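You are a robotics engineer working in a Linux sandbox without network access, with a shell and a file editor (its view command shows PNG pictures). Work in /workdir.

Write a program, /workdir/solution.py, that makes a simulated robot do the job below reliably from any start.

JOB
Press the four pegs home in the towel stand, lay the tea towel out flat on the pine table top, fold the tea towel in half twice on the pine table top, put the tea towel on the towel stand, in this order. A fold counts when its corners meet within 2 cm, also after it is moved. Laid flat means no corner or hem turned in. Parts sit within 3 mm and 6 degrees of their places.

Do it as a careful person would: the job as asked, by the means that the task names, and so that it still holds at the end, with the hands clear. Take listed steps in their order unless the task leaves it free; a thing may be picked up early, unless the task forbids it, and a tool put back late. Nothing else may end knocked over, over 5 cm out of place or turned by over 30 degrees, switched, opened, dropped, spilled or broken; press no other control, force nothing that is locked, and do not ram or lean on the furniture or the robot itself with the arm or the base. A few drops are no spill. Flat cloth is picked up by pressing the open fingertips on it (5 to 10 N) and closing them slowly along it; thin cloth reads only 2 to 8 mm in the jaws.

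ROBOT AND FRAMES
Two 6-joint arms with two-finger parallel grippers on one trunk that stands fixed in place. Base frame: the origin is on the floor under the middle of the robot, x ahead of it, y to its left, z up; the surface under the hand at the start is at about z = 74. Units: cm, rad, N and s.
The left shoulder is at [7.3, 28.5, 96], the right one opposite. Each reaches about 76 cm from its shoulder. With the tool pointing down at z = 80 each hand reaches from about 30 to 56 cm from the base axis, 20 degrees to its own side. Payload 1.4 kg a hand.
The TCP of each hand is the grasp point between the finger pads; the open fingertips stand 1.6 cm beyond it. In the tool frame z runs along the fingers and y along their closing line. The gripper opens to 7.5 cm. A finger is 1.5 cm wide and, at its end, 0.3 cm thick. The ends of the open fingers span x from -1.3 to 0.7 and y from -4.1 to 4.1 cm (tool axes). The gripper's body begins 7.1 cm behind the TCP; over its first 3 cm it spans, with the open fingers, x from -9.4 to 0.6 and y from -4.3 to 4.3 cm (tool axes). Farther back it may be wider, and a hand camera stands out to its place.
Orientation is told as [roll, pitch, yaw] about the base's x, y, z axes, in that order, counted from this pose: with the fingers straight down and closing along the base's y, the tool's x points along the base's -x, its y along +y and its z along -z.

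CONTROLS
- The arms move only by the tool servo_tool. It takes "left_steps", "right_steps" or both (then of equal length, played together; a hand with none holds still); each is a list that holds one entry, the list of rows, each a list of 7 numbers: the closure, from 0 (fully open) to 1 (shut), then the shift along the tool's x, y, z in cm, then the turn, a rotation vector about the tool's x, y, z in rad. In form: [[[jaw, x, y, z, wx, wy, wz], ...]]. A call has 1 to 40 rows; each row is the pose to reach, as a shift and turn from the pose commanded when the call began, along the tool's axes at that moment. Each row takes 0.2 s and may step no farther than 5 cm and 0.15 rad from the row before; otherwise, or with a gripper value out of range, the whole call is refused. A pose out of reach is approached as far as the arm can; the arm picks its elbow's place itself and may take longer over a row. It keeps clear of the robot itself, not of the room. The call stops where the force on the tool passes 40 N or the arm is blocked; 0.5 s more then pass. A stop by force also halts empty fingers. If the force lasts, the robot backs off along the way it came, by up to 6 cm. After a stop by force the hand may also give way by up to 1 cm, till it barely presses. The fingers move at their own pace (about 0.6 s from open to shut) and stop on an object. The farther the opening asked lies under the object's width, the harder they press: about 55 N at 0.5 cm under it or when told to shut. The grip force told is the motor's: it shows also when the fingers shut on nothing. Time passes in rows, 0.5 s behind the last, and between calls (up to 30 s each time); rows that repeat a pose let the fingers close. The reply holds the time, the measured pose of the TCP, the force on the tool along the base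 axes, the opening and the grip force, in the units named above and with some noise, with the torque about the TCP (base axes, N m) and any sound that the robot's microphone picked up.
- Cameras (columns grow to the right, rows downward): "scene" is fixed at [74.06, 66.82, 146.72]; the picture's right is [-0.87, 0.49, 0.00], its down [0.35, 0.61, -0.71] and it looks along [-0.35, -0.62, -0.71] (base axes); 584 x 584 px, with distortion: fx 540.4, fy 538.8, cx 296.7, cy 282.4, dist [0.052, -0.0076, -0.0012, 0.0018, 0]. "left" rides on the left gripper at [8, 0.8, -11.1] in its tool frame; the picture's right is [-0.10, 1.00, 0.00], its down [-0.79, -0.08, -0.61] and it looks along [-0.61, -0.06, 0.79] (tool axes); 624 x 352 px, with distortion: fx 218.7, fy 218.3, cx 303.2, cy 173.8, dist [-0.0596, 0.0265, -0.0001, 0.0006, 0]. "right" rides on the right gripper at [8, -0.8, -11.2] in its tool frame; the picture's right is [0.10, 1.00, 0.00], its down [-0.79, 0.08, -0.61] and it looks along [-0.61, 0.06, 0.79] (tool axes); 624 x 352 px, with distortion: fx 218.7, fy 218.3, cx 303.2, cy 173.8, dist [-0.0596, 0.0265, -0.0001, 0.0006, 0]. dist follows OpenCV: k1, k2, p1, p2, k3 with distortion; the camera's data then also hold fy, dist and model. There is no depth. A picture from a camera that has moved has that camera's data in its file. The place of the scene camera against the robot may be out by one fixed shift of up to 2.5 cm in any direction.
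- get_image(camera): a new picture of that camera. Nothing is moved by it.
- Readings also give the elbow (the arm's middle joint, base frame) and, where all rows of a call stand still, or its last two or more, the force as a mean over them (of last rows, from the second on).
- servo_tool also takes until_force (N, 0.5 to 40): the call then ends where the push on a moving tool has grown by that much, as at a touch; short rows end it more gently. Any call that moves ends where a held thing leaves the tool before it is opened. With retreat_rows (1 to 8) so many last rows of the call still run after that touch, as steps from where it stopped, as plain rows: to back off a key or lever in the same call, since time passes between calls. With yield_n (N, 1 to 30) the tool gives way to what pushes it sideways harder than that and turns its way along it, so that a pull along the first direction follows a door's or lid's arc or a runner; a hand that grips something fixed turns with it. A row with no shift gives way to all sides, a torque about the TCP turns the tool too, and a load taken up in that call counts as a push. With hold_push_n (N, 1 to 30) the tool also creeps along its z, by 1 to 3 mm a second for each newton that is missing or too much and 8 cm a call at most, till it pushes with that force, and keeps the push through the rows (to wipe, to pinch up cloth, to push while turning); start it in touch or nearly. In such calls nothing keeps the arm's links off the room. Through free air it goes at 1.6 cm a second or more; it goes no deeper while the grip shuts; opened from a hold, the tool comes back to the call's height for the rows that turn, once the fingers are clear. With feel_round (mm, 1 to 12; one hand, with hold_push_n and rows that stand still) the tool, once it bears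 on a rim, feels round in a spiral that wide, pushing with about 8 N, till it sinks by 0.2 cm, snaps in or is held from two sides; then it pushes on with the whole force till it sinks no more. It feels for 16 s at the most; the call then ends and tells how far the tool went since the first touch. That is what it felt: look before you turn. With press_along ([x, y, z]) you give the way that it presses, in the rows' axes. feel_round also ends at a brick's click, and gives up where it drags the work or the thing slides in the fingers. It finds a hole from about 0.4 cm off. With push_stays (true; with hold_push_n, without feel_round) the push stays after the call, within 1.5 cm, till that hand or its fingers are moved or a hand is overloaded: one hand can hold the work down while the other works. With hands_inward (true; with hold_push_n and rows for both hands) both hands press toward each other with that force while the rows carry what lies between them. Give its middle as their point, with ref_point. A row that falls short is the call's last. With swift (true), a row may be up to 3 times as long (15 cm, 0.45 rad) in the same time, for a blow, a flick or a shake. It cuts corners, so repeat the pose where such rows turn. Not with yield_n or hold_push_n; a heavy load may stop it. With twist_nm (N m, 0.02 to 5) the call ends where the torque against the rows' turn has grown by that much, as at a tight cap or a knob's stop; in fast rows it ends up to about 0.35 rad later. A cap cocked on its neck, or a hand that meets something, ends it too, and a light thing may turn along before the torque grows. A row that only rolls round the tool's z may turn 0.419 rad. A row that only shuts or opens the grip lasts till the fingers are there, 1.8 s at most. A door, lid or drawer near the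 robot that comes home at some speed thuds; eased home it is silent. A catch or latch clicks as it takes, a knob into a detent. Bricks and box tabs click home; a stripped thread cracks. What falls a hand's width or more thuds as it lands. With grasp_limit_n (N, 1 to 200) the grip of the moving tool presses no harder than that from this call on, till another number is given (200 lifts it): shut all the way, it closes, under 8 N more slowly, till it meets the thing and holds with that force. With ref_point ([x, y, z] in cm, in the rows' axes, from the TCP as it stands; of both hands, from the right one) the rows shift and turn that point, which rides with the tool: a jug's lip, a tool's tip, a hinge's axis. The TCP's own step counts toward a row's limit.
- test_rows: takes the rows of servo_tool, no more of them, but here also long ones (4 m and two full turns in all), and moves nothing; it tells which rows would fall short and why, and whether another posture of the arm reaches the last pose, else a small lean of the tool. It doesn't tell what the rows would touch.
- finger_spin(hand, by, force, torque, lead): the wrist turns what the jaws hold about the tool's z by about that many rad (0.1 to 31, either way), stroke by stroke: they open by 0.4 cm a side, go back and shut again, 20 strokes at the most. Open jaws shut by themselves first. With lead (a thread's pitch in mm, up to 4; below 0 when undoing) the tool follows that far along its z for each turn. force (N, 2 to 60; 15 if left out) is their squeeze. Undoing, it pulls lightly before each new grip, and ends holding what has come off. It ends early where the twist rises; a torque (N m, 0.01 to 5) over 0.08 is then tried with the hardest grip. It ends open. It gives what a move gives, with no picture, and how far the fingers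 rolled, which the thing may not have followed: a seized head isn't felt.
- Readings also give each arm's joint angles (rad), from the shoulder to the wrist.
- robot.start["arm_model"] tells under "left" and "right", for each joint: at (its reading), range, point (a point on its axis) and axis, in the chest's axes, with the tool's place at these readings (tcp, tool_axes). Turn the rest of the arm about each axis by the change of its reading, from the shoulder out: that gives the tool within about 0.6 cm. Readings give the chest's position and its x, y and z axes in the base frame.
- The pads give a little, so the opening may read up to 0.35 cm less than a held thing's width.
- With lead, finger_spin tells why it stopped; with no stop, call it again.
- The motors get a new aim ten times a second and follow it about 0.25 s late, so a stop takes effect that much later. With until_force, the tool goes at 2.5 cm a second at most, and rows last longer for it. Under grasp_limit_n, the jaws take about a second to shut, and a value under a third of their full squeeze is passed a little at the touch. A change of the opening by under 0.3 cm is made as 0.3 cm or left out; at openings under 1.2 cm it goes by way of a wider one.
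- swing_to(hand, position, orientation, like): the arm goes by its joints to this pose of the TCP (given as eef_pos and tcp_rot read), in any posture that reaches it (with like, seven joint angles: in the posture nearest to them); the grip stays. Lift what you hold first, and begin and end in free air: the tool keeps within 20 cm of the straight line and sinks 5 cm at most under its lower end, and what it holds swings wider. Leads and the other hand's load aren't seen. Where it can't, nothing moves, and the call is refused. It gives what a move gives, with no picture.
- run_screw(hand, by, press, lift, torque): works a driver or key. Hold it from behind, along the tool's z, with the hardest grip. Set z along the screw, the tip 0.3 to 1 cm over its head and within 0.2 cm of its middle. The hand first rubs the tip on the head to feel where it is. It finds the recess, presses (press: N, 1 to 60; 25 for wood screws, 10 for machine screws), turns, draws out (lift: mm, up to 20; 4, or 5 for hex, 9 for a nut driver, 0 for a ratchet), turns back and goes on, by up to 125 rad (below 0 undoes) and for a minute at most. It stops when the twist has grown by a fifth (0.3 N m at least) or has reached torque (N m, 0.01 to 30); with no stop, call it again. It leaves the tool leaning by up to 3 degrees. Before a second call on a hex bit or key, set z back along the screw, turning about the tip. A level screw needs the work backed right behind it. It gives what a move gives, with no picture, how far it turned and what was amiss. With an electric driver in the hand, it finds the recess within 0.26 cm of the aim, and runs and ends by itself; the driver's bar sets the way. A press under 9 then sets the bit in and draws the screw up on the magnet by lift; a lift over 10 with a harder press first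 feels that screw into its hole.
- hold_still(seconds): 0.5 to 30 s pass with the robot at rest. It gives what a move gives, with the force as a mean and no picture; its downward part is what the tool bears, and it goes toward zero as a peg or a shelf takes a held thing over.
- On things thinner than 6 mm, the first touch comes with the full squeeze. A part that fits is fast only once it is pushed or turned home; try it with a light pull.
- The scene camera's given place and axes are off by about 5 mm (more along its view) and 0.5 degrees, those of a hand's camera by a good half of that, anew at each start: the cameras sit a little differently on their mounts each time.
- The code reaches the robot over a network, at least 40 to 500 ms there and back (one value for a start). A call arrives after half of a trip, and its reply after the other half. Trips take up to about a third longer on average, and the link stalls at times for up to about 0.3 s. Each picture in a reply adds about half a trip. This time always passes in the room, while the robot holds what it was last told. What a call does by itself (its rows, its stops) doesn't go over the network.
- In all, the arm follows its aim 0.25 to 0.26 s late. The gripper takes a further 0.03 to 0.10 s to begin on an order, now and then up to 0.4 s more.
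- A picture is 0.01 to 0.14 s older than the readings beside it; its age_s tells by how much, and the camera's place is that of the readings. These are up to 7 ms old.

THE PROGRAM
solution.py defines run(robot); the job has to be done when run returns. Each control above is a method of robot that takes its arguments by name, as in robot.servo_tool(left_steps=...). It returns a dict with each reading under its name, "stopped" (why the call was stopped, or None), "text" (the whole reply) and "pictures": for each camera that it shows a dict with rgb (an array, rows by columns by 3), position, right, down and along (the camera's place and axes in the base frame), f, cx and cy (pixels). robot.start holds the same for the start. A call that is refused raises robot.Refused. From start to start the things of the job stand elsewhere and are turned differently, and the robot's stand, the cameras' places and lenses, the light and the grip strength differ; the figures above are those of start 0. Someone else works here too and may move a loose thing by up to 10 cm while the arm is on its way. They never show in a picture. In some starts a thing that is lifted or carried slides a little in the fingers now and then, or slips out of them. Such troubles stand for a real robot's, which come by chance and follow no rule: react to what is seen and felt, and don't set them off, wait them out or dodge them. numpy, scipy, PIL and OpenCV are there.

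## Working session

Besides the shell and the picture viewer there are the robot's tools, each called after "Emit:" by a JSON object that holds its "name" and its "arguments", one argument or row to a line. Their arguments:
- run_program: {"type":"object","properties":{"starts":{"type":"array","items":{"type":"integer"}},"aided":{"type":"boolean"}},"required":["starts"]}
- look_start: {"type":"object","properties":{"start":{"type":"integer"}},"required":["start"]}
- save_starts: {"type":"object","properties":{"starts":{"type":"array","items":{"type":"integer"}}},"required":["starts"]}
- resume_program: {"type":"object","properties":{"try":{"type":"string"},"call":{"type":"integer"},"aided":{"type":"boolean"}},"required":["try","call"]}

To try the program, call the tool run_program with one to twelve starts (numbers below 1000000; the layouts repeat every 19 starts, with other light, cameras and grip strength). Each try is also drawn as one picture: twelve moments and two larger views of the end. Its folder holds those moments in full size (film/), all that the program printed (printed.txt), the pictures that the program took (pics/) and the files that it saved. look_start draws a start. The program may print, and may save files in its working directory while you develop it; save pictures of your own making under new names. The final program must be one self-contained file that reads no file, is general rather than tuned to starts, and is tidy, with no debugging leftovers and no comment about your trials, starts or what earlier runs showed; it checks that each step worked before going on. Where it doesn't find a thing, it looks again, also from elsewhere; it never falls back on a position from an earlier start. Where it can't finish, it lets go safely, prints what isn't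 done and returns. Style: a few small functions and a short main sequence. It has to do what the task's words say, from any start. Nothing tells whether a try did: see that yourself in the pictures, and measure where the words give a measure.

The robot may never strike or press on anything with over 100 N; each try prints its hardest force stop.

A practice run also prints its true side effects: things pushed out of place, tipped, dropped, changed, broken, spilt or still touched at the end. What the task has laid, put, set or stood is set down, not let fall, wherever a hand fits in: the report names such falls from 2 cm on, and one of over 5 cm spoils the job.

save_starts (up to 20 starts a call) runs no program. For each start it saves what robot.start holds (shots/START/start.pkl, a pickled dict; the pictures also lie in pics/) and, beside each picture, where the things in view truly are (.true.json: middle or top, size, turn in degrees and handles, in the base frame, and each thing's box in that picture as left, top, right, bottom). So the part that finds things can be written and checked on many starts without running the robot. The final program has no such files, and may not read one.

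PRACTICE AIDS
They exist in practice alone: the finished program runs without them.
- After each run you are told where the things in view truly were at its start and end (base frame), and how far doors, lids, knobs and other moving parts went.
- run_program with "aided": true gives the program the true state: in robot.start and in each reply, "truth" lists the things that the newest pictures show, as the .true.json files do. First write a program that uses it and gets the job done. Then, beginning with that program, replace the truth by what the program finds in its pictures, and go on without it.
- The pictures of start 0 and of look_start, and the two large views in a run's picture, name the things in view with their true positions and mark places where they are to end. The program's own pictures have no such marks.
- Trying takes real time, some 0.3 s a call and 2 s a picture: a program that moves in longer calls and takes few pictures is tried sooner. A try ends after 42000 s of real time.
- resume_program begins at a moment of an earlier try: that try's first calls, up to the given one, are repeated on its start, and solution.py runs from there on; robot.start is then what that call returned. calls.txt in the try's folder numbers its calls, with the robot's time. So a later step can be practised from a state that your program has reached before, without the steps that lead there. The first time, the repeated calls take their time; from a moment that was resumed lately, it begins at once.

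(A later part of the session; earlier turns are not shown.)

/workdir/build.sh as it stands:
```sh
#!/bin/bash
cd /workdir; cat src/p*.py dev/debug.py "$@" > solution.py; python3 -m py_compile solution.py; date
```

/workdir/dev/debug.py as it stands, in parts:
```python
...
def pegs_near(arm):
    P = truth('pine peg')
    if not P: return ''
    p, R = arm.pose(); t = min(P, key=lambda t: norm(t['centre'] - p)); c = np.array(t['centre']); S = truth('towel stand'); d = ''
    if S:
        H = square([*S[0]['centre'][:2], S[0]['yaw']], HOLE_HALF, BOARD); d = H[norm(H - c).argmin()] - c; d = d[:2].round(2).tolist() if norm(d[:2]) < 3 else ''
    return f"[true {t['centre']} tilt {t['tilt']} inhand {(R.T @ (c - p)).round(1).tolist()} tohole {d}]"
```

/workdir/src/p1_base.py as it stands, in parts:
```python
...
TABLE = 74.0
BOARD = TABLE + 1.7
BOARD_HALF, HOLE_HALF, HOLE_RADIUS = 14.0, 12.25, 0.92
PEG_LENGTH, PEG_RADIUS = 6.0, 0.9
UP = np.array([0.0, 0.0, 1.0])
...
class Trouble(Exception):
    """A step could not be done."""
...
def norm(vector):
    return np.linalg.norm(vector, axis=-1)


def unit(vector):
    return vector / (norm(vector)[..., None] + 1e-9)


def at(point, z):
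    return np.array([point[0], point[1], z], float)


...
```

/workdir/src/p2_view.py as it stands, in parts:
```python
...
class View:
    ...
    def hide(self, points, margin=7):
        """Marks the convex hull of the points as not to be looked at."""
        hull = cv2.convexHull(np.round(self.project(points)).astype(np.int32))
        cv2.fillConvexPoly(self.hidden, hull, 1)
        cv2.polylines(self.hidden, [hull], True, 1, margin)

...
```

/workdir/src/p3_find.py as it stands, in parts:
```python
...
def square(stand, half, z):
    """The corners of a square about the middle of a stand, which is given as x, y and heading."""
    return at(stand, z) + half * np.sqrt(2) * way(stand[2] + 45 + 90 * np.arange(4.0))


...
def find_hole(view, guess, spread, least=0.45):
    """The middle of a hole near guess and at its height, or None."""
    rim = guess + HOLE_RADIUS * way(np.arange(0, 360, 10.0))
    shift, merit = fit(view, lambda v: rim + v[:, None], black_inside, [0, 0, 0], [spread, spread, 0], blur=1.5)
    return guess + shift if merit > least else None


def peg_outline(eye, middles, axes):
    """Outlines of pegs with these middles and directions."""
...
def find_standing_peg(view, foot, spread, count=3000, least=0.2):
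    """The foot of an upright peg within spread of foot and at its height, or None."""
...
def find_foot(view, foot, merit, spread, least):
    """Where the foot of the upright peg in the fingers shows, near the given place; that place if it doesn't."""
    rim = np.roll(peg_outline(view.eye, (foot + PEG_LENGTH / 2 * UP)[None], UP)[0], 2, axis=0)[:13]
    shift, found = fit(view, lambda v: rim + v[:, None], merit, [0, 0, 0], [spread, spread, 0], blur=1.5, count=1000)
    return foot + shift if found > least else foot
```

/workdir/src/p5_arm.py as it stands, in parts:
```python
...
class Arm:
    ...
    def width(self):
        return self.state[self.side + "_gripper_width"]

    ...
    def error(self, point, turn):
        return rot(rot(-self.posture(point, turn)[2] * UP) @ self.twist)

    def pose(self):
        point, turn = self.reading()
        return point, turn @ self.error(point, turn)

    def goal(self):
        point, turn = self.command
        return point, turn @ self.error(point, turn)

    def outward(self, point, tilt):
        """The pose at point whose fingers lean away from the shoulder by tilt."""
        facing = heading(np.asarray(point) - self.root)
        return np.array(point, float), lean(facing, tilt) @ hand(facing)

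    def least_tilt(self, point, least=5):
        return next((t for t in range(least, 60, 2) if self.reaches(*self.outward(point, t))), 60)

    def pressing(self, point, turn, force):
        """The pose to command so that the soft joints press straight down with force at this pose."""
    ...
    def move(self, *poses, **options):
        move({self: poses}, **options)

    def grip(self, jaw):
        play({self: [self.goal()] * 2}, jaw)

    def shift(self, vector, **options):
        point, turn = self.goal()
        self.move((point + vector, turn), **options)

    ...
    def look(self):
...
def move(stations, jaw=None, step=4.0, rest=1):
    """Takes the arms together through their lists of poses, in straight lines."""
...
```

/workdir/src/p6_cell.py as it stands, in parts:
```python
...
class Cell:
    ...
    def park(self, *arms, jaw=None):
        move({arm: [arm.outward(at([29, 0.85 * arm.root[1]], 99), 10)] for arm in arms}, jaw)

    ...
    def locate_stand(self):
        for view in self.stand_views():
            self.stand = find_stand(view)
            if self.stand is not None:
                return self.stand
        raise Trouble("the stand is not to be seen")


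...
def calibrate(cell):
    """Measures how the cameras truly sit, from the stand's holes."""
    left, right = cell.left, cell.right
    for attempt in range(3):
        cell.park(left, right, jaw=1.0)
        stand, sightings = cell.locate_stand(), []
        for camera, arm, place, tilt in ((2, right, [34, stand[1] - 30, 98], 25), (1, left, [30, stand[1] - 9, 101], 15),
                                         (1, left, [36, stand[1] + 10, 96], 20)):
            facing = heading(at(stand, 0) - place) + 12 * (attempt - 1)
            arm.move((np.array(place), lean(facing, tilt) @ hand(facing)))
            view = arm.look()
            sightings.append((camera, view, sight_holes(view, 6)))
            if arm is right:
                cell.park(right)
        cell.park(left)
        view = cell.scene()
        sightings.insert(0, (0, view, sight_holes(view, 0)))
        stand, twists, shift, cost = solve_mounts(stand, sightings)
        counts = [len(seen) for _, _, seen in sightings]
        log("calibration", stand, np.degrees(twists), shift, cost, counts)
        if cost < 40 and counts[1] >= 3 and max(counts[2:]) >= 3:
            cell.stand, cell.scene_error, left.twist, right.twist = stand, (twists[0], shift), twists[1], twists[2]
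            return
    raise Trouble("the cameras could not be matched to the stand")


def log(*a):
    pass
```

View /workdir/view/a.png

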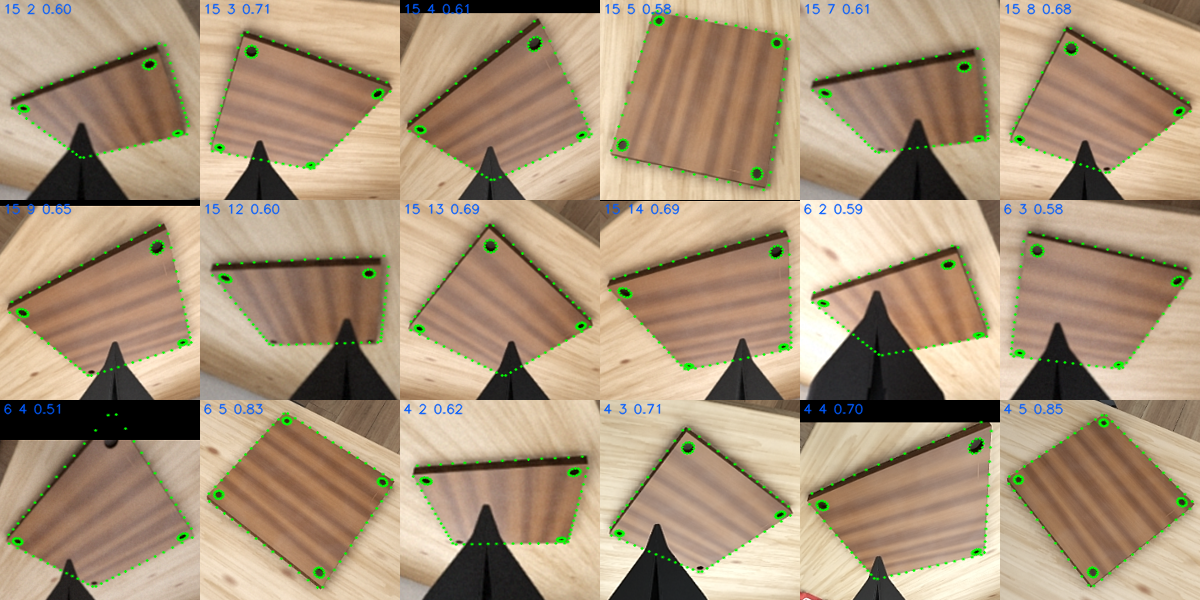

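```bash
cd /workdir && sed -i 's/sight_holes(view, 6)/sight_holes(view, 8)/' src/p6_cell.py && cat > src/p7_pegs.py <<'EOF'


# ---------------------------------------------------------------- the pegs

GRIP_HEIGHT = 3.7
TRAY_FLOOR = TABLE + 0.4
RELAY = np.array([40.0, -4.0, TABLE])


def holds_peg(arm):
    return 1.4 < arm.width() < 2.1


def over_peg(arm, foot, height, tilt):
    """The pose that puts the middle of the pads on the upright through foot, so high above it."""
    point, turn = arm.outward(foot + height * UP, tilt)
    return point + 0.6 * turn[:, 0], turn


def take_standing_peg(arm, foot, tilt):
    """Grips an upright peg. Gives where its foot is in the tool's axes."""
    for height, spread in ((11.5, 2.2), (8.0, 1.0)):
        arm.move(over_peg(arm, foot, height, tilt), jaw=0.5)
        foot = find_standing_peg(arm.look(), foot, spread)
        if foot is None:
            raise Trouble("the peg is no longer where it was")
    arm.move(over_peg(arm, foot, GRIP_HEIGHT - 0.3, tilt), step=2)
    arm.grip(1.0)
    point, turn = arm.pose()
    return (turn.T @ (foot - point)) * [1, 0, 1]


def carrying(arm, drop, foot, tilt):
    """The pose that brings the held peg's foot, at drop in the tool's axes, to this place."""
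    if not holds_peg(arm):
        raise Trouble("the peg is not in the fingers")
    turn = arm.outward(foot, tilt)[1]
    return foot - turn @ drop, turn


def stand_peg(arm, drop, tilt):
    """Stands the held peg between the two hands."""
    arm.move(carrying(arm, drop, RELAY + 3 * UP, tilt))
    arm.look(); log("carried", arm.width(), pegs_near(arm))
    arm.move(carrying(arm, drop, RELAY - 0.7 * UP, tilt), step=1)
    arm.grip(0.5)
    arm.shift(8 * UP, step=2)


def pegs_in_tray(arm):
    arm.move(arm.outward([37, -29, 93], 0), jaw=0.5)
    view, feet = arm.look(), []
    for _ in range(4):
        foot = find_standing_peg(view, at([38, -28], TRAY_FLOOR), np.array([8, 15]), count=9000, least=0.5)
        if foot is None:
            break
        feet.append(foot)
        view.hide(peg_outline(view.eye, (foot + PEG_LENGTH / 2 * UP)[None], UP)[0])
    return feet


def fetch_peg(cell, left_over):
    """The right hand brings a peg from the tray to the left one. Gives its foot."""
    right = cell.right
    feet = pegs_in_tray(right)
    log("tray", len(feet), left_over)
    if not feet:
        raise Trouble("no peg is to be seen")
    drop = take_standing_peg(right, max(feet, key=lambda foot: foot[1]), 5)
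    right.shift((3 if len(feet) == left_over else 7.5) * UP, step=2)
    right.move((at(RELAY, right.goal()[0][2]), right.outward(RELAY, 5)[1]))
    stand_peg(right, drop, 5)
    foot = find_standing_peg(right.look(), RELAY, 2.0)
    cell.park(right)
    if foot is None:
        raise Trouble("the peg did not stay upright")
    return foot


def held_foot(arm, drop):
    point, turn = arm.pose()
    return point + turn @ drop


def see_foot(arm, view, drop, merit, spread, least):
    """Corrects drop by where the held peg's foot shows."""
    point, turn = arm.pose()
    return turn.T @ (find_foot(view, point + turn @ drop, merit, spread, least) - point)


def touch_down(arm, point, turn):
    """Comes down on point always by the same way, so that friction and play in the joints leave the same error."""
    out, aside = unit(at(point - arm.root, 0)), turn[:, 1]
    arm.move((at(arm.goal()[0], point[2] + 2.4), turn), (point + 2.6 * UP - 1.5 * out + 1.3 * aside, turn),
             (point + 1.3 * UP, turn), (point + 0.6 * UP, turn), (point - 0.1 * UP, turn),
             arm.pressing(point - 0.3 * UP, turn, 3.0), step=1.6)


def see_miss(arm, drop):
    """With the peg's foot on the board: the way from it to the hole, if a part of the hole shows beside it."""
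    view = arm.look()
    foot = held_foot(arm, see_foot(arm, view, drop, black_outside, 0.4, 0.35))
    view.hide(peg_outline(view.eye, (foot + PEG_LENGTH / 2 * UP)[None], UP)[0], 1)
    hole = find_hole(view, foot, 1.6, least=0.2)
    return None if hole is None else hole - foot


def press_home(arm, turn):
    """Presses on the peg. Tells whether it went home."""
    start, arm.sounds = arm.pose()[0], ""
    for force in (14, 23, 32):
        arm.move(arm.pressing(start - 0.5 * UP, turn, force), step=2.5, rest=2)
        log("press", force, arm.pose()[0] - start)
        if "snap" in arm.sounds:
            break
    arm.move(arm.pressing(start - 0.9 * UP * ("snap" in arm.sounds), turn, 1.0), step=3)
    return "snap" in arm.sounds


def work_peg_in(arm, drop, hole, tilt):
    """Sets the held peg a little beyond the hole, sees the miss, and corrects it until the peg goes home."""
    out = unit(at(hole - arm.root, 0))
    point, turn = carrying(arm, drop, hole + 0.6 * out, tilt)
    for _ in range(6):
        touch_down(arm, point, turn)
        miss = see_miss(arm, drop)
        log("peck", miss, 'read', held_foot(arm, drop) - hole, arm.width(), pegs_near(arm))
        if not holds_peg(arm):
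            break
        if miss is None and press_home(arm, turn):
            return True
        point = point + (0.6 * out if miss is None else miss)
    return False


def insert_peg(cell, foot, hole):
    arm = cell.left
    tilt = arm.least_tilt(hole + (GRIP_HEIGHT + 2.5) * UP, 10)
    drop = take_standing_peg(arm, foot, tilt)
    arm.shift(4 * UP, step=2)
    drop = see_foot(arm, arm.look(), drop, any_edge, 0.7, 0.2)
    log("held", drop, tilt, pegs_near(arm))
    out = unit(at(hole - arm.root, 0))
    above = carrying(arm, drop, hole + 5.5 * UP - 2.5 * out, tilt)
    arm.move((at(arm.goal()[0], above[0][2]), arm.goal()[1]), above)
    hole = find_hole(arm.look(), hole, 2.5)
    if hole is not None:
        arm.move(carrying(arm, drop, hole + 2.5 * UP, tilt))
        hole = find_hole(arm.look(), hole, 1.2)
    if hole is None or not work_peg_in(arm, drop, hole, tilt):
        arm.move((at(arm.goal()[0], above[0][2]), arm.goal()[1]), carrying(arm, drop, RELAY + 7 * UP, tilt))
        stand_peg(arm, drop, tilt)
        raise Trouble("the peg did not go into its hole")
    log('home', held_foot(arm, drop) - hole)
    arm.grip(0.5)
    arm.move((arm.goal()[0] + 3 * UP - out, above[1]), above, step=2)
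    arm.look(); log('DONE', pegs_near(arm))
    cell.park(arm)


def press_pegs(cell):
    for done, k in enumerate(np.argsort(-norm(square(cell.stand, HOLE_HALF, BOARD) - cell.left.root))):
        foot = fetch_peg(cell, 4 - done)
        cell.locate_stand(); log('stand', cell.stand)
        insert_peg(cell, foot, square(cell.stand, HOLE_HALF, BOARD)[k])
EOF
./build.sh
```

```text
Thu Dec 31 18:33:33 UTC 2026
```

Emit:
{"name": "run_program", "arguments": {
  "starts": [0,1,2,3,4,5,6,7,8,9,13,15],
  "aided": true
}}

```text
start 0: the program ran to its end; ended at 121 s after 80 calls; force stops 0; side effects: none; picture: runs/015_start0/film.png
truly, at the start (base frame, cm): towel stand middle [47.8, 27.0, 74.8], turned -93.0 degrees; pine peg middle [35.9, -19.9, 77.4], turned -88.0 degrees; pine peg middle [36.2, -25.0, 77.4], turned -88.0 degrees; pine peg middle [36.4, -30.2, 77.4], turned -88.0 degrees; pine peg middle [36.6, -35.4, 77.4], turned -88.0 degrees; tea towel middle [58.4, -30.1, 75.2], its own corners [[44.1, -16.2, 74.1], [46.0, -40.5, 74.1], [71.2, -42.8, 74.1], [70.9, -19.5, 74.1]], 48% lying open; pine table top top [69.5, 40.0, 74.0], turned -90.0 degrees; towel stand top [47.8, 27.0, 75.7], turned -93.0 degrees; peg tray middle [36.3, -27.6, 74.6], turned -88.0 degrees
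truly, at the end (base frame, cm): towel stand middle [47.8, 27.0, 74.8], turned -94.0 degrees; pine peg middle [59.4, 14.1, 77.5], turned -38.0 degrees; pine peg middle [36.4, -30.2, 77.4], turned -88.0 degrees; tea towel middle [58.4, -30.1, 75.2], its own corners [[44.1, -16.2, 74.1], [46.0, -40.5, 74.1], [71.2, -42.8, 74.1], [70.9, -19.5, 74.1]], 48% lying open; pine table top top [69.5, 40.0, 74.0], turned -90.0 degrees; towel stand top [47.8, 27.0, 75.7], turned -94.0 degrees; peg tray middle [36.3, -27.6, 74.6], turned -88.0 degrees
  19.2 c11 p5 calibration [48.01, 27.06, -3.6] [[0.05, -0.38, -0.14], [-0.69, -3.08, 3.12], [0.57, -0.61, -2.21]] [0.94, 0.19, -0.93] 10.24 [4, 2, 4, 3]
  39.1 c22 p10 calibration [48.03, 27.03, -3.58] [[0.04, -0.36, -0.11], [-1.08, -2.88, 2.84], [0.42, -0.59, -2.3]] [0.96, 0.19, -0.94] 8.77 [4, 4, 4, 2]
  42.3 c24 p11 tray 4 4
  54.5 c34 p14 carried 1.64 [true [39.8, -4.5, 79.5] tilt 1 inhand [-0.3, -0.2, 0.7] tohole ]
  62.6 c40 p16 stand [48.05, 27.04, -3.66]
  72.7 c48 p19 held [1.17, -0.47, 3.34] 22 [true [39.7, -4.3, 80.2] tilt 1 inhand [-0.0, -0.2, 0.6] tohole ]
  80.1 c54 p22 peck [-0.27, -0.03, 0.0] read [0.43, 0.01, -0.26] 1.67 [true [59.4, 14.4, 78.7] tilt 1 inhand [0.1, -0.0, 0.3] tohole [-0.01, -0.27]]
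  83.5 c56 p23 peck None read [0.14, 0.02, -0.29] 1.67 [true [59.1, 14.4, 78.7] tilt 1 inhand [0.1, -0.0, 0.2] tohole [0.29, -0.27]]
  85.7 c57 p23 press 14 [-0.17, 0.1, -0.26]
  87.2 c58 p23 press 23 [-0.43, 0.2, -0.59]
  88.7 c59 p23 press 32 [-0.68, 0.32, -1.27]
  93.7 c62 p24 peck [-0.35, 0.07, 0.0] read [0.68, -0.23, -0.33] 1.67 [true [59.7, 14.1, 78.7] tilt 3 inhand [0.0, -0.0, 0.2] tohole [-0.31, 0.03]]
  97.2 c64 p25 peck None read [0.4, -0.25, -0.73] 1.67 [true [59.4, 14.1, 78.3] tilt 3 inhand [0.0, -0.1, 0.2] tohole [-0.01, 0.13]]
  99.5 c65 p25   !! servo_tool snap None
  99.5 c65 p25 press 14 [-0.2, 0.15, -0.96]
 101.0 c66 p25 home [0.39, -0.22, -1.51]
 104.0 c69 p26 DONE [true [59.4, 14.1, 77.5] tilt 2 inhand [0.1, -0.2, 7.3] tohole [-0.23, -0.17]]
 108.6 c72 p27 tray 4 3
xperiment if 'experiment' in globals() else _run)(Spy(robot))
    ~~~~~~~~~~~~~~~~~~~~~~~~~~~~~~~~~~~~~~~~~~~~~~~~~~~^^^^^^^^^^^^
  File "solution.py", line 625, in run
    press_pegs(cell)
    ~~~~~~~~~~^^^^^^
  File "solution.py", line 617, in press_pegs
    foot = fetch_peg(cell, 4 - done)
  File "solution.py", line 526, in fetch_peg
    stand_peg(right, drop, 5)
    ~~~~~~~~~^^^^^^^^^^^^^^^^
  File "solution.py", line 497, in stand_peg
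    arm.move(carrying(arm, drop, RELAY + 3 * UP, tilt))
             ~~~~~~~~^^^^^^^^^^^^^^^^^^^^^^^^^^^^^^^^^
  File "solution.py", line 490, in carrying
    raise Trouble("the peg is not in the fingers")
<run_path>.Trouble: the peg is not in the fingers

real s 142

start 1: the program ran to its end; ended at 96 s after 59 calls; force stops 0; side effects: none; picture: runs/015_start1/film.png
truly, at the start (base frame, cm): towel stand middle [51.6, 34.0, 74.8], turned -111.0 degrees; pine peg middle [37.6, -23.8, 77.4], turned -94.0 degrees; pine peg middle [37.2, -29.0, 77.4], turned -94.0 degrees; pine peg middle [36.9, -34.2, 77.4], turned -94.0 degrees; pine peg middle [36.5, -39.4, 77.4], turned -94.0 degrees; tea towel middle [58.4, -30.1, 75.2], its own corners [[44.1, -16.2, 74.1], [46.0, -40.5, 74.1], [71.2, -42.8, 74.1], [70.9, -19.5, 74.1]], 48% lying open; pine table top top [69.5, 40.0, 74.0], turned -90.0 degrees; towel stand top [51.6, 34.0, 75.7], turned -111.0 degrees; peg tray middle [37.1, -31.6, 74.6], turned -94.0 degrees
truly, at the end (base frame, cm): towel stand middle [51.6, 34.0, 74.8], turned -111.0 degrees; pine peg middle [39.6, -1.1, 77.0], turned -64.0 degrees; pine peg middle [37.2, -29.0, 77.4], turned -94.0 degrees; pine peg middle [36.9, -34.2, 77.4], turned -94.0 degrees; pine peg middle [36.6, -39.4, 77.4], turned -94.0 degrees; tea towel middle [58.4, -30.1, 75.2], its own corners [[44.1, -16.2, 74.1], [46.0, -40.5, 74.1], [71.2, -42.8, 74.1], [70.9, -19.5, 74.1]], 48% lying open; pine table top top [69.5, 40.0, 74.0], turned -90.0 degrees; towel stand top [51.6, 34.0, 75.7], turned -111.0 degrees; peg tray middle [37.1, -31.6, 74.6], turned -94.0 degrees
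  19.9 c11 p5 calibration [51.84, 34.57, -20.68] [[-0.42, -0.27, -0.05], [-0.2, 5.01, 1.63], [2.13, -0.46, 0.11]] [1.7, 0.12, -0.78] 17.75 [4, 3, 3, 3]
  23.3 c13 p6 tray 4 4
  36.3 c23 p9 carried 1.64 [true [39.6, -4.2, 79.7] tilt 1 inhand [0.0, -0.0, 0.9] tohole ]
  44.9 c29 p11 stand [51.83, 34.51, -20.68]
  55.5 c37 p14 held [1.0, 0.04, 3.4] 40 [true [39.7, -4.1, 80.4] tilt 1 inhand [1.3, 1.9, -0.6] tohole ]
  64.8 c43 p17 peck [-0.21, -1.09, 0.0] read [0.68, 0.52, 0.1] 1.52 [true [68.7, 41.9, 78.7] tilt 0 inhand [1.4, -0.4, -0.7] tohole [-1.27, -0.85]]
  68.6 c45 p18 peck [-0.16, 0.69, 0.0] read [0.47, -0.59, 0.13] 1.52 [true [68.4, 40.9, 78.7] tilt 0 inhand [1.4, -0.2, -0.8] tohole [-0.97, 0.15]]
  72.5 c47 p19 peck [0.23, -0.49, 0.0] read [0.21, 0.08, 0.1] 1.52 [true [68.2, 41.4, 78.7] tilt 0 inhand [1.4, -0.4, -0.8] tohole [-0.77, -0.35]]
  76.3 c49 p20 peck [-0.26, 0.37, 0.0] read [0.34, -0.4, 0.12] 1.52 [true [68.3, 41.0, 78.7] tilt 0 inhand [1.5, -0.3, -0.7] tohole [-0.87, 0.05]]
  80.2 c51 p21 peck [-0.18, 0.15, 0.0] read [0.33, -0.16, 0.1] 1.52 [true [68.3, 41.2, 78.7] tilt 0 inhand [1.4, -0.4, -0.8] tohole [-0.87, -0.15]]
  83.9 c53 p22 peck [0.72, -0.49, 0.0] read [-0.02, -0.0, 0.01] 1.52 [true [68.0, 41.4, 78.7] tilt 0 inhand [1.3, -0.3, -0.8] tohole [-0.57, -0.35]]
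  90.2 c56 p23 carried 1.52 [true [39.5, -1.2, 80.4] tilt 1 inhand [1.1, 1.8, -0.7] tohole ]
Traceback (most recent call last):
  File "solution.py", line 660, in run
    (experiment if 'experiment' in globals() else _run)(Spy(robot))
    ~~~~~~~~~~~~~~~~~~~~~~~~~~~~~~~~~~~~~~~~~~~~~~~~~~~^^^^^^^^^^^^
  File "solution.py", line 625, in run
    press_pegs(cell)
    ~~~~~~~~~~^^^^^^
  File "solution.py", line 619, in press_pegs
    insert_peg(cell, foot, square(cell.stand, HOLE_HALF, BOARD)[k])
    ~~~~~~~~~~^^^^^^^^^^^^^^^^^^^^^^^^^^^^^^^^^^^^^^^^^^^^^^^^^^^^^
  File "solution.py", line 607, in insert_peg
    raise Trouble("the peg did not go into its hole")
<run_path>.Trouble: the peg did not go into its hole

real s 110

start 2: the program ran to its end; ended at 182 s after 115 calls; force stops 0; side effects: none; picture: runs/015_start2/film.png
truly, at the start (base frame, cm): towel stand middle [49.7, 41.4, 74.8], turned -82.0 degrees; pine peg middle [37.3, -19.6, 77.4], turned -95.0 degrees; pine peg middle [36.9, -24.8, 77.4], turned -95.0 degrees; pine peg middle [36.5, -30.0, 77.4], turned -95.0 degrees; pine peg middle [36.0, -35.2, 77.4], turned -95.0 degrees; tea towel middle [58.4, -30.1, 75.2], its own corners [[44.1, -16.2, 74.1], [46.0, -40.5, 74.1], [71.2, -42.8, 74.1], [70.9, -19.5, 74.1]], 48% lying open; pine table top top [69.5, 40.0, 74.0], turned -90.0 degrees; towel stand top [49.7, 41.4, 75.7], turned -82.0 degrees; peg tray middle [36.7, -27.4, 74.6], turned -95.0 degrees
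truly, at the end (base frame, cm): towel stand middle [49.4, 41.4, 74.8], turned -83.0 degrees; pine peg middle [37.3, -19.6, 77.4], turned -95.0 degrees; pine peg middle [60.0, 55.1, 77.5], turned 10.0 degrees; pine peg middle [40.6, -4.7, 74.9], turned -135.0 degrees; pine peg middle [36.0, -35.2, 77.4], turned -95.0 degrees; tea towel middle [58.4, -30.1, 75.2], its own corners [[44.1, -16.2, 74.1], [46.0, -40.5, 74.1], [71.2, -42.8, 74.1], [70.9, -19.5, 74.1]], 48% lying open; pine table top top [69.5, 40.0, 74.0], turned -90.0 degrees; towel stand top [49.4, 41.4, 75.7], turned -83.0 degrees; peg tray middle [36.7, -27.4, 74.6], turned -95.0 degrees
, -0.23, -1.16]
  76.9 c50 p19 DONE [true [60.1, 55.1, 77.5] tilt 0 inhand [1.6, 0.2, 6.9] tohole [0.03, 0.14]]
  82.0 c53 p20 tray 2 3
  95.1 c63 p23 carried 1.65 [true [40.0, -3.8, 80.1] tilt 1 inhand [-0.6, 0.1, 0.8] tohole ]
 103.2 c69 p25 stand [50.15, 40.94, 7.74]
 113.7 c77 p28 held [1.46, -0.22, 3.01] 28 [true [39.8, -3.8, 80.3] tilt 1 inhand [0.2, -0.2, 0.3] tohole ]
 122.5 c83 p31 peck [-0.3, -0.38, 0.0] read [0.25, 0.22, -0.05] 1.65 [true [63.6, 31.5, 78.7] tilt 0 inhand [0.4, -0.1, 0.1] tohole [-0.06, -0.53]]
 126.1 c85 p32 peck [-0.23, -0.19, 0.0] read [0.07, -0.11, -0.11] 1.65 [true [63.5, 31.2, 78.7] tilt 0 inhand [0.3, -0.1, 0.1] tohole [0.04, -0.23]]
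 129.6 c87 p33 peck None read [-0.2, -0.34, -0.16] 1.65 [true [63.2, 30.9, 78.7] tilt 0 inhand [0.3, -0.1, 0.1] tohole [0.34, 0.07]]
 131.8 c88 p33 press 14 [-0.19, 0.18, -0.26]
 133.6 c89 p33 press 23 [1.06, 0.25, -2.12]
 135.3 c90 p33 press 32 [0.57, 0.26, -3.01]
 140.4 c93 p34 peck None read [-0.29, -0.45, -1.15] 1.65 [true [63.4, 30.8, 78.1] tilt 54 inhand [-0.1, -0.1, -0.2] tohole [-0.35, -0.07]]
 142.9 c94 p34 press 14 [0.25, 0.17, -0.87]
 144.7 c95 p34 press 23 [-0.01, 0.2, -1.13]
 146.4 c96 p34 press 32 [-0.54, 0.26, -2.07]
 151.8 c99 p35 peck None read [0.22, -0.45, -1.7] 1.62 [true [63.8, 30.8, 77.7] tilt 69 inhand [-0.0, -0.1, -0.4] tohole [-0.75, -0.07]]
 154.3 c100 p35 press 14 [-0.31, 0.13, -0.34]
 156.0 c101 p35 press 23 [-0.61, 0.17, -0.76]
 157.8 c102 p35 press 32 [-1.07, 0.21, -1.55]
 163.1 c105 p36 peck None read [0.74, -0.24, -1.67] 1.62 [true [64.4, 31.0, 77.8] tilt 69 inhand [-0.1, -0.2, -0.4] tohole [-1.35, -0.27]]
 165.6 c106 p36 press 14 [-0.32, 0.19, -0.39]
 167.4 c107 p36 press 23 [-0.63, 0.24, -0.79]
 169.2 c108 p36 press 32 [-1.05, 0.3, -1.56]
 176.5 c112 p37 carried 1.62 [true [39.9, -4.3, 80.9] tilt 67 inhand [-0.3, -0.3, -0.2] tohole ]
Traceback (most recent call last):
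  File "solution.py", line 660, in run
    (experiment if 'experiment' in globals() else _run)(Spy(robot))
    ~~~~~~~~~~~~~~~~~~~~~~~~~~~~~~~~~~~~~~~~~~~~~~~~~~~^^^^^^^^^^^^
  File "solution.py", line 625, in run
    press_pegs(cell)
    ~~~~~~~~~~^^^^^^
  File "solution.py", line 619, in press_pegs
    insert_peg(cell, foot, square(cell.stand, HOLE_HALF, BOARD)[k])
    ~~~~~~~~~~^^^^^^^^^^^^^^^^^^^^^^^^^^^^^^^^^^^^^^^^^^^^^^^^^^^^^
  File "solution.py", line 607, in insert_peg
    raise Trouble("the peg did not go into its hole")
<run_path>.Trouble: the peg did not go into its hole

real s 206

start 3: the program ran to its end; ended at 55 s after 33 calls; force stops 0; side effects: none; picture: runs/015_start3/film.png
truly, at the start (base frame, cm): towel stand middle [51.1, 34.1, 74.8], turned -65.0 degrees; pine peg middle [35.9, -23.3, 77.4], turned -89.0 degrees; pine peg middle [36.0, -28.5, 77.4], turned -89.0 degrees; pine peg middle [36.1, -33.7, 77.4], turned -89.0 degrees; pine peg middle [36.2, -38.9, 77.4], turned -89.0 degrees; tea towel middle [58.4, -30.0, 75.2], its own corners [[44.1, -16.1, 74.1], [46.0, -40.4, 74.1], [71.2, -42.7, 74.1], [70.9, -19.5, 74.1]], 48% lying open; pine table top top [69.5, 40.0, 74.0], turned -90.0 degrees; towel stand top [51.1, 34.1, 75.7], turned -65.0 degrees; peg tray middle [36.1, -31.1, 74.6], turned -89.0 degrees
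truly, at the end (base frame, cm): towel stand middle [51.1, 34.1, 74.8], turned -65.0 degrees; pine peg middle [35.9, -23.3, 77.4], turned -89.0 degrees; pine peg middle [36.0, -28.5, 77.4], turned -89.0 degrees; pine peg middle [36.1, -33.7, 77.4], turned -89.0 degrees; pine peg middle [36.2, -38.9, 77.4], turned -89.0 degrees; tea towel middle [58.4, -30.0, 75.2], its own corners [[44.1, -16.1, 74.1], [46.0, -40.4, 74.1], [71.2, -42.7, 74.1], [70.9, -19.5, 74.1]], 48% lying open; pine table top top [69.5, 40.0, 74.0], turned -90.0 degrees; towel stand top [51.1, 34.1, 75.7], turned -65.0 degrees; peg tray middle [36.1, -31.1, 74.6], turned -89.0 degrees
  17.6 c11 p5 calibration [50.78, 34.3, 24.8] [[0.04, 0.02, -0.29], [0.58, -1.4, -4.33], [1.43, 1.67, -4.97]] [-0.74, 0.6, -0.99] 6.89 [4, 2, 3, 4]
  35.8 c22 p10 calibration [50.64, 34.18, 24.79] [[0.05, 0.02, -0.31], [0.47, -1.2, -4.61], [1.51, 1.9, -4.87]] [-0.88, 0.47, -0.98] 7.3 [4, 2, 4, 3]
  54.5 c33 p15 calibration [50.72, 33.84, 24.96] [[0.01, 0.05, -0.14], [0.67, -1.3, -4.72], [1.21, 1.84, 0.49]] [-0.87, 0.23, -1.03] 4.07 [4, 1, 3, 3]
Traceback (most recent call last):
  File "solution.py", line 660, in run
    (experiment if 'experiment' in globals() else _run)(Spy(robot))
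    ~~~~~~~~~~~~~~~~~~~~~~~~~~~~~~~~~~~~~~~~~~~~~~~~~~~^^^^^^^^^^^^
  File "solution.py", line 624, in run
    calibrate(cell)
    ~~~~~~~~~^^^^^^
  File "solution.py", line 450, in calibrate
    raise Trouble("the cameras could not be matched to the stand")
<run_path>.Trouble: the cameras could not be matched to the stand

real s 73

start 4: the program ran to its end; ended at 236 s after 186 calls; force stops 0; side effects: none; picture: runs/015_start4/film.png
truly, at the start (base frame, cm): towel stand middle [52.1, 24.2, 74.8], turned -116.0 degrees; pine peg middle [36.4, -20.9, 77.4], turned -86.0 degrees; pine peg middle [36.8, -26.1, 77.4], turned -86.0 degrees; pine peg middle [37.2, -31.3, 77.4], turned -86.0 degrees; pine peg middle [37.5, -36.5, 77.4], turned -86.0 degrees; tea towel middle [58.4, -30.1, 75.2], its own corners [[44.1, -16.2, 74.1], [46.0, -40.5, 74.1], [71.2, -42.8, 74.1], [70.9, -19.5, 74.1]], 48% lying open; pine table top top [69.5, 40.0, 74.0], turned -90.0 degrees; towel stand top [52.1, 24.2, 75.7], turned -116.0 degrees; peg tray middle [37.0, -28.7, 74.6], turned -86.0 degrees
truly, at the end (base frame, cm): towel stand middle [52.1, 24.8, 74.8], turned -117.0 degrees; pine peg middle [68.5, 30.2, 77.5], turned -19.0 degrees; pine peg middle [57.4, 8.5, 77.5], turned -40.0 degrees; pine peg middle [46.9, 41.3, 77.6], turned 15.0 degrees; pine peg middle [35.6, 19.5, 77.5], turned -6.0 degrees; tea towel middle [58.4, -30.1, 75.2], its own corners [[44.1, -16.2, 74.1], [46.0, -40.5, 74.1], [71.2, -42.8, 74.1], [70.9, -19.5, 74.1]], 48% lying open; pine table top top [69.5, 40.0, 74.0], turned -90.0 degrees; towel stand top [52.1, 24.8, 75.7], turned -117.0 degrees; peg tray middle [37.0, -28.7, 74.6], turned -86.0 degrees
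 -0.08]]
 110.0 c86 p32 press 14 [-0.1, 0.14, -0.65]
 111.6 c87 p32   !! servo_tool snap None
 111.6 c87 p32 press 23 [-0.42, 0.12, -1.39]
 113.4 c88 p32 home [0.08, 0.0, -1.44]
 116.3 c91 p33 DONE [true [57.7, 7.9, 77.5] tilt 0 inhand [1.0, -0.5, 7.0] tohole [0.04, -0.08]]
 120.6 c94 p34 tray 2 2
 131.6 c104 p37 carried 1.66 [true [39.7, -4.4, 79.3] tilt 1 inhand [-0.2, -0.0, 0.8] tohole ]
 139.6 c110 p39 stand [52.5, 24.15, -25.95]
 148.8 c118 p42 held [0.23, -0.28, 3.46] 10 [true [39.5, -4.2, 80.3] tilt 1 inhand [0.6, -0.0, 0.4] tohole ]
 156.3 c124 p45 peck [-0.16, -0.25, 0.0] read [0.38, 0.24, -0.39] 1.66 [true [46.5, 40.8, 78.7] tilt 0 inhand [-0.1, 0.2, 0.1] tohole [-0.04, -0.22]]
 159.4 c126 p46 peck None read [0.13, -0.01, -0.4] 1.66 [true [46.2, 40.5, 78.7] tilt 0 inhand [-0.0, 0.1, 0.1] tohole [0.26, 0.08]]
 161.2 c127 p46 press 14 [-0.08, 0.02, -0.15]
 162.7 c128 p46 press 23 [-0.32, 0.0, -0.37]
 164.1 c129 p46 press 32 [-0.27, -0.11, -1.03]
 168.2 c132 p47 peck None read [0.46, 0.14, -0.77] 1.66 [true [46.7, 40.6, 78.5] tilt 8 inhand [-0.2, 0.0, -0.1] tohole [-0.24, -0.02]]
 169.9 c133 p47 press 14 [-0.02, -0.03, -0.69]
 171.3 c134 p47 press 23 [-0.1, 0.02, -0.81]
 172.8 c135 p47 press 32 [-0.39, -0.16, -1.27]
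 177.1 c138 p48 peck None read [0.93, 0.76, -1.4] 1.66 [true [47.1, 41.3, 77.9] tilt 7 inhand [-0.1, 0.2, -0.1] tohole [-0.35, -0.02]]
 179.1 c139 p48 press 14 [-0.17, 0.09, -0.25]
 180.6 c140 p48   !! servo_tool snap None
 180.6 c140 p48 press 23 [-0.29, 0.09, -0.72]
 182.0 c141 p48 home [0.87, 0.92, -1.85]
 184.9 c144 p49 DONE [true [47.0, 41.3, 77.6] tilt 6 inhand [-2.0, 0.4, 7.5] tohole [-0.25, 0.08]]
 188.7 c147 p50 tray 1 1
 200.2 c157 p53 carried 1.64 [true [40.1, -4.3, 79.5] tilt 1 inhand [-0.2, -0.1, 0.8] tohole ]
 207.8 c163 p55 stand [52.52, 24.79, -26.72]
 217.2 c171 p58 held [0.24, -0.33, 3.37] 10 [true [39.5, -4.4, 80.4] tilt 0 inhand [0.5, -0.2, 0.3] tohole ]
 223.7 c177 p61 peck [-0.16, -0.25, 0.0] read [0.25, 0.12, -0.41] 1.64 [true [35.7, 19.9, 78.7] tilt 1 inhand [0.2, -0.1, -0.1] tohole [-0.08, -0.35]]
 226.7 c179 p62 peck None read [0.12, -0.28, -0.47] 1.64 [true [35.6, 19.5, 78.6] tilt 1 inhand [0.2, -0.1, -0.0] tohole [0.02, 0.05]]
 228.5 c180 p62 press 14 [-0.02, -0.01, -0.81]
 229.7 c181 p62   !! servo_tool snap None
 229.7 c181 p62 press 23 [-0.06, -0.03, -1.25]
 231.0 c182 p62 home [0.24, -0.29, -1.6]
 234.1 c185 p63 DONE [true [35.6, 19.5, 77.5] tilt 1 inhand [-1.4, -0.4, 7.2] tohole [0.02, -0.05]]
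real s 271

start 5: the program ran to its end; ended at 101 s after 67 calls; force stops 0; side effects: none; picture: runs/015_start5/film.png
truly, at the start (base frame, cm): towel stand middle [49.5, 34.2, 74.8], turned -69.0 degrees; pine peg middle [38.3, -23.5, 77.4], turned -93.0 degrees; pine peg middle [38.0, -28.7, 77.4], turned -93.0 degrees; pine peg middle [37.7, -33.9, 77.4], turned -93.0 degrees; pine peg middle [37.4, -39.1, 77.4], turned -93.0 degrees; tea towel middle [58.4, -30.1, 75.2], its own corners [[44.1, -16.2, 74.1], [46.0, -40.5, 74.1], [71.2, -42.8, 74.1], [70.9, -19.5, 74.1]], 48% lying open; pine table top top [69.5, 40.0, 74.0], turned -90.0 degrees; towel stand top [49.5, 34.2, 75.7], turned -69.0 degrees; peg tray middle [37.8, -31.3, 74.6], turned -93.0 degrees
truly, at the end (base frame, cm): towel stand middle [49.5, 34.2, 74.8], turned -69.0 degrees; pine peg middle [39.1, -0.5, 77.0], turned -66.0 degrees; pine peg middle [38.0, -28.7, 77.4], turned -93.0 degrees; pine peg middle [37.7, -33.9, 77.4], turned -93.0 degrees; pine peg middle [37.4, -39.1, 77.4], turned -93.0 degrees; tea towel middle [58.4, -30.1, 75.2], its own corners [[44.1, -16.2, 74.1], [46.0, -40.5, 74.1], [71.2, -42.8, 74.1], [70.9, -19.5, 74.1]], 48% lying open; pine table top top [69.5, 40.0, 74.0], turned -90.0 degrees; towel stand top [49.5, 34.2, 75.7], turned -69.0 degrees; peg tray middle [37.8, -31.3, 74.6], turned -93.0 degrees
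  18.6 c11 p5 calibration [49.61, 34.88, 20.72] [[-0.29, 0.01, 0.04], [-0.73, 4.48, -3.38], [0.93, 3.3, 1.65]] [-0.18, -0.59, -0.6] 16.56 [4, 3, 3, 4]
  21.8 c13 p6 tray 4 4
  33.4 c23 p9 carried 1.64 [true [39.7, -4.9, 79.7] tilt 1 inhand [0.3, -0.5, 0.8] tohole ]
  41.1 c29 p11 stand [49.64, 34.89, 20.72]
  50.8 c37 p14 held [0.84, -0.41, 3.37] 32 [true [39.5, -4.8, 80.2] tilt 1 inhand [2.1, 1.6, -0.9] tohole ]
  58.8 c43 p17 peck [0.63, -0.62, 0.0] read [0.2, 0.24, -0.39] 1.47 [true [64.8, 27.4, 78.7] tilt 0 inhand [1.4, 0.1, -1.0] tohole [0.53, -0.25]]
  62.0 c45 p18 peck [-0.38, 0.31, 0.0] read [0.9, -0.46, -0.48] 1.47 [true [65.5, 26.9, 78.7] tilt 0 inhand [1.4, 0.3, -1.1] tohole [-0.17, 0.25]]
  65.5 c47 p19 peck [-0.27, 0.25, 0.0] read [0.77, -0.28, -0.42] 1.47 [true [65.3, 27.0, 78.7] tilt 1 inhand [1.4, 0.2, -1.1] tohole [0.03, 0.15]]
  69.0 c49 p20 peck None read [0.2, -0.01, -0.49] 1.47 [true [64.9, 27.3, 78.7] tilt 0 inhand [1.3, 0.2, -1.0] tohole [0.43, -0.15]]
  71.2 c50 p20 press 14 [-0.13, 0.11, -0.55]
  72.9 c51 p20 press 23 [-0.48, 0.01, -1.16]
  74.5 c52 p20 press 32 [-0.78, 0.01, -2.19]
  79.8 c55 p21 peck [-0.45, 0.0, 0.0] read [0.95, 0.02, -0.45] 1.47 [true [65.5, 27.3, 78.7] tilt 1 inhand [1.4, 0.2, -1.0] tohole [-0.17, -0.15]]
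  83.1 c57 p22 peck None read [0.42, -0.02, -0.49] 1.47 [true [65.0, 27.3, 78.7] tilt 1 inhand [1.4, 0.2, -1.1] tohole [0.33, -0.15]]
  85.3 c58 p22 press 14 [-0.2, 0.04, -0.57]
  87.0 c59 p22 press 23 [-0.5, 0.1, -1.2]
  88.6 c60 p22 press 32 [-0.8, -0.07, -2.22]
  95.8 c64 p23 carried 1.47 [true [39.0, -0.5, 80.5] tilt 1 inhand [1.8, 1.6, -1.0] tohole ]
Traceback (most recent call last):
  File "solution.py", line 660, in run
    (experiment if 'experiment' in globals() else _run)(Spy(robot))
    ~~~~~~~~~~~~~~~~~~~~~~~~~~~~~~~~~~~~~~~~~~~~~~~~~~~^^^^^^^^^^^^
  File "solution.py", line 625, in run
    press_pegs(cell)
    ~~~~~~~~~~^^^^^^
  File "solution.py", line 619, in press_pegs
    insert_peg(cell, foot, square(cell.stand, HOLE_HALF, BOARD)[k])
    ~~~~~~~~~~^^^^^^^^^^^^^^^^^^^^^^^^^^^^^^^^^^^^^^^^^^^^^^^^^^^^^
  File "solution.py", line 607, in insert_peg
    raise Trouble("the peg did not go into its hole")
<run_path>.Trouble: the peg did not go into its hole

real s 115

start 6: the program ran to its end; ended at 122 s after 71 calls; force stops 0; side effects: none; picture: runs/015_start6/film.png
truly, at the start (base frame, cm): towel stand middle [50.0, 33.9, 74.8], turned -97.0 degrees; pine peg middle [35.8, -19.5, 77.4], turned -89.0 degrees; pine peg middle [35.9, -24.7, 77.4], turned -89.0 degrees; pine peg middle [36.0, -29.9, 77.4], turned -89.0 degrees; pine peg middle [36.0, -35.1, 77.4], turned -89.0 degrees; tea towel middle [58.4, -30.1, 75.2], its own corners [[44.1, -16.2, 74.1], [46.0, -40.5, 74.1], [71.2, -42.8, 74.1], [70.9, -19.5, 74.1]], 48% lying open; pine table top top [69.5, 40.0, 74.0], turned -90.0 degrees; towel stand top [50.0, 33.9, 75.7], turned -97.0 degrees; peg tray middle [35.9, -27.3, 74.6], turned -89.0 degrees
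truly, at the end (base frame, cm): towel stand middle [40.9, 22.5, 74.8], turned -112.0 degrees; pine peg middle [35.8, -19.5, 77.4], turned -89.0 degrees; pine peg middle [39.9, -2.6, 77.0], turned -60.0 degrees; pine peg middle [36.0, -29.9, 77.4], turned -89.0 degrees; pine peg middle [36.0, -35.1, 77.4], turned -89.0 degrees; tea towel middle [58.4, -30.1, 75.2], its own corners [[44.1, -16.2, 74.1], [46.0, -40.5, 74.1], [71.2, -42.8, 74.1], [70.9, -19.5, 74.1]], 48% lying open; pine table top top [69.5, 40.0, 74.0], turned -90.0 degrees; towel stand top [40.9, 22.5, 75.7], turned -112.0 degrees; peg tray middle [35.9, -27.3, 74.6], turned -89.0 degrees
  19.7 c11 p5 calibration [49.7, 34.49, -6.61] [[0.15, 0.14, 0.52], [-0.23, 2.81, 0.11], [1.22, 2.59, 0.53]] [0.5, 1.33, 0.19] 8.0 [4, 3, 4, 2]
  23.4 c13 p6 tray 3 4
  37.7 c23 p9 carried 1.65 [true [40.3, -4.6, 80.3] tilt 1 inhand [-0.3, -0.7, 0.6] tohole ]
  46.5 c29 p11 stand [49.69, 34.57, -6.17]
  57.9 c37 p14 held [0.58, -0.11, 3.59] 30 [true [40.0, -4.4, 80.2] tilt 1 inhand [0.2, 0.9, 0.4] tohole ]
  67.7 c43 p17 peck [-0.4, -0.09, 0.0] read [0.35, 0.3, -0.21] 1.65 [true [63.7, 44.8, 78.7] tilt 0 inhand [-0.2, -0.2, 0.3] tohole [-0.05, -0.23]]
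  71.3 c45 p18 peck None read [-0.15, 0.26, -0.21] 1.65 [true [63.2, 44.7, 78.7] tilt 1 inhand [-0.2, -0.2, 0.3] tohole [0.45, -0.13]]
  74.0 c46 p18 press 14 [-0.13, 0.07, -0.43]
  75.8 c47 p18 press 23 [-0.42, 0.08, -0.95]
  77.6 c48 p18 press 32 [-0.77, 0.01, -1.93]
  82.8 c51 p19 peck [-0.48, -0.11, 0.0] read [0.46, 0.35, -0.17] 1.65 [true [63.8, 44.8, 78.7] tilt 2 inhand [-0.2, -0.2, 0.4] tohole [-0.15, -0.23]]
  86.5 c53 p20 peck None read [0.04, 0.25, -0.21] 1.65 [true [63.4, 44.7, 78.7] tilt 2 inhand [-0.2, -0.2, 0.3] tohole [0.25, -0.13]]
  89.2 c54 p20 press 14 [-0.14, 0.14, -0.43]
  91.0 c55 p20 press 23 [-0.38, 0.19, -0.91]
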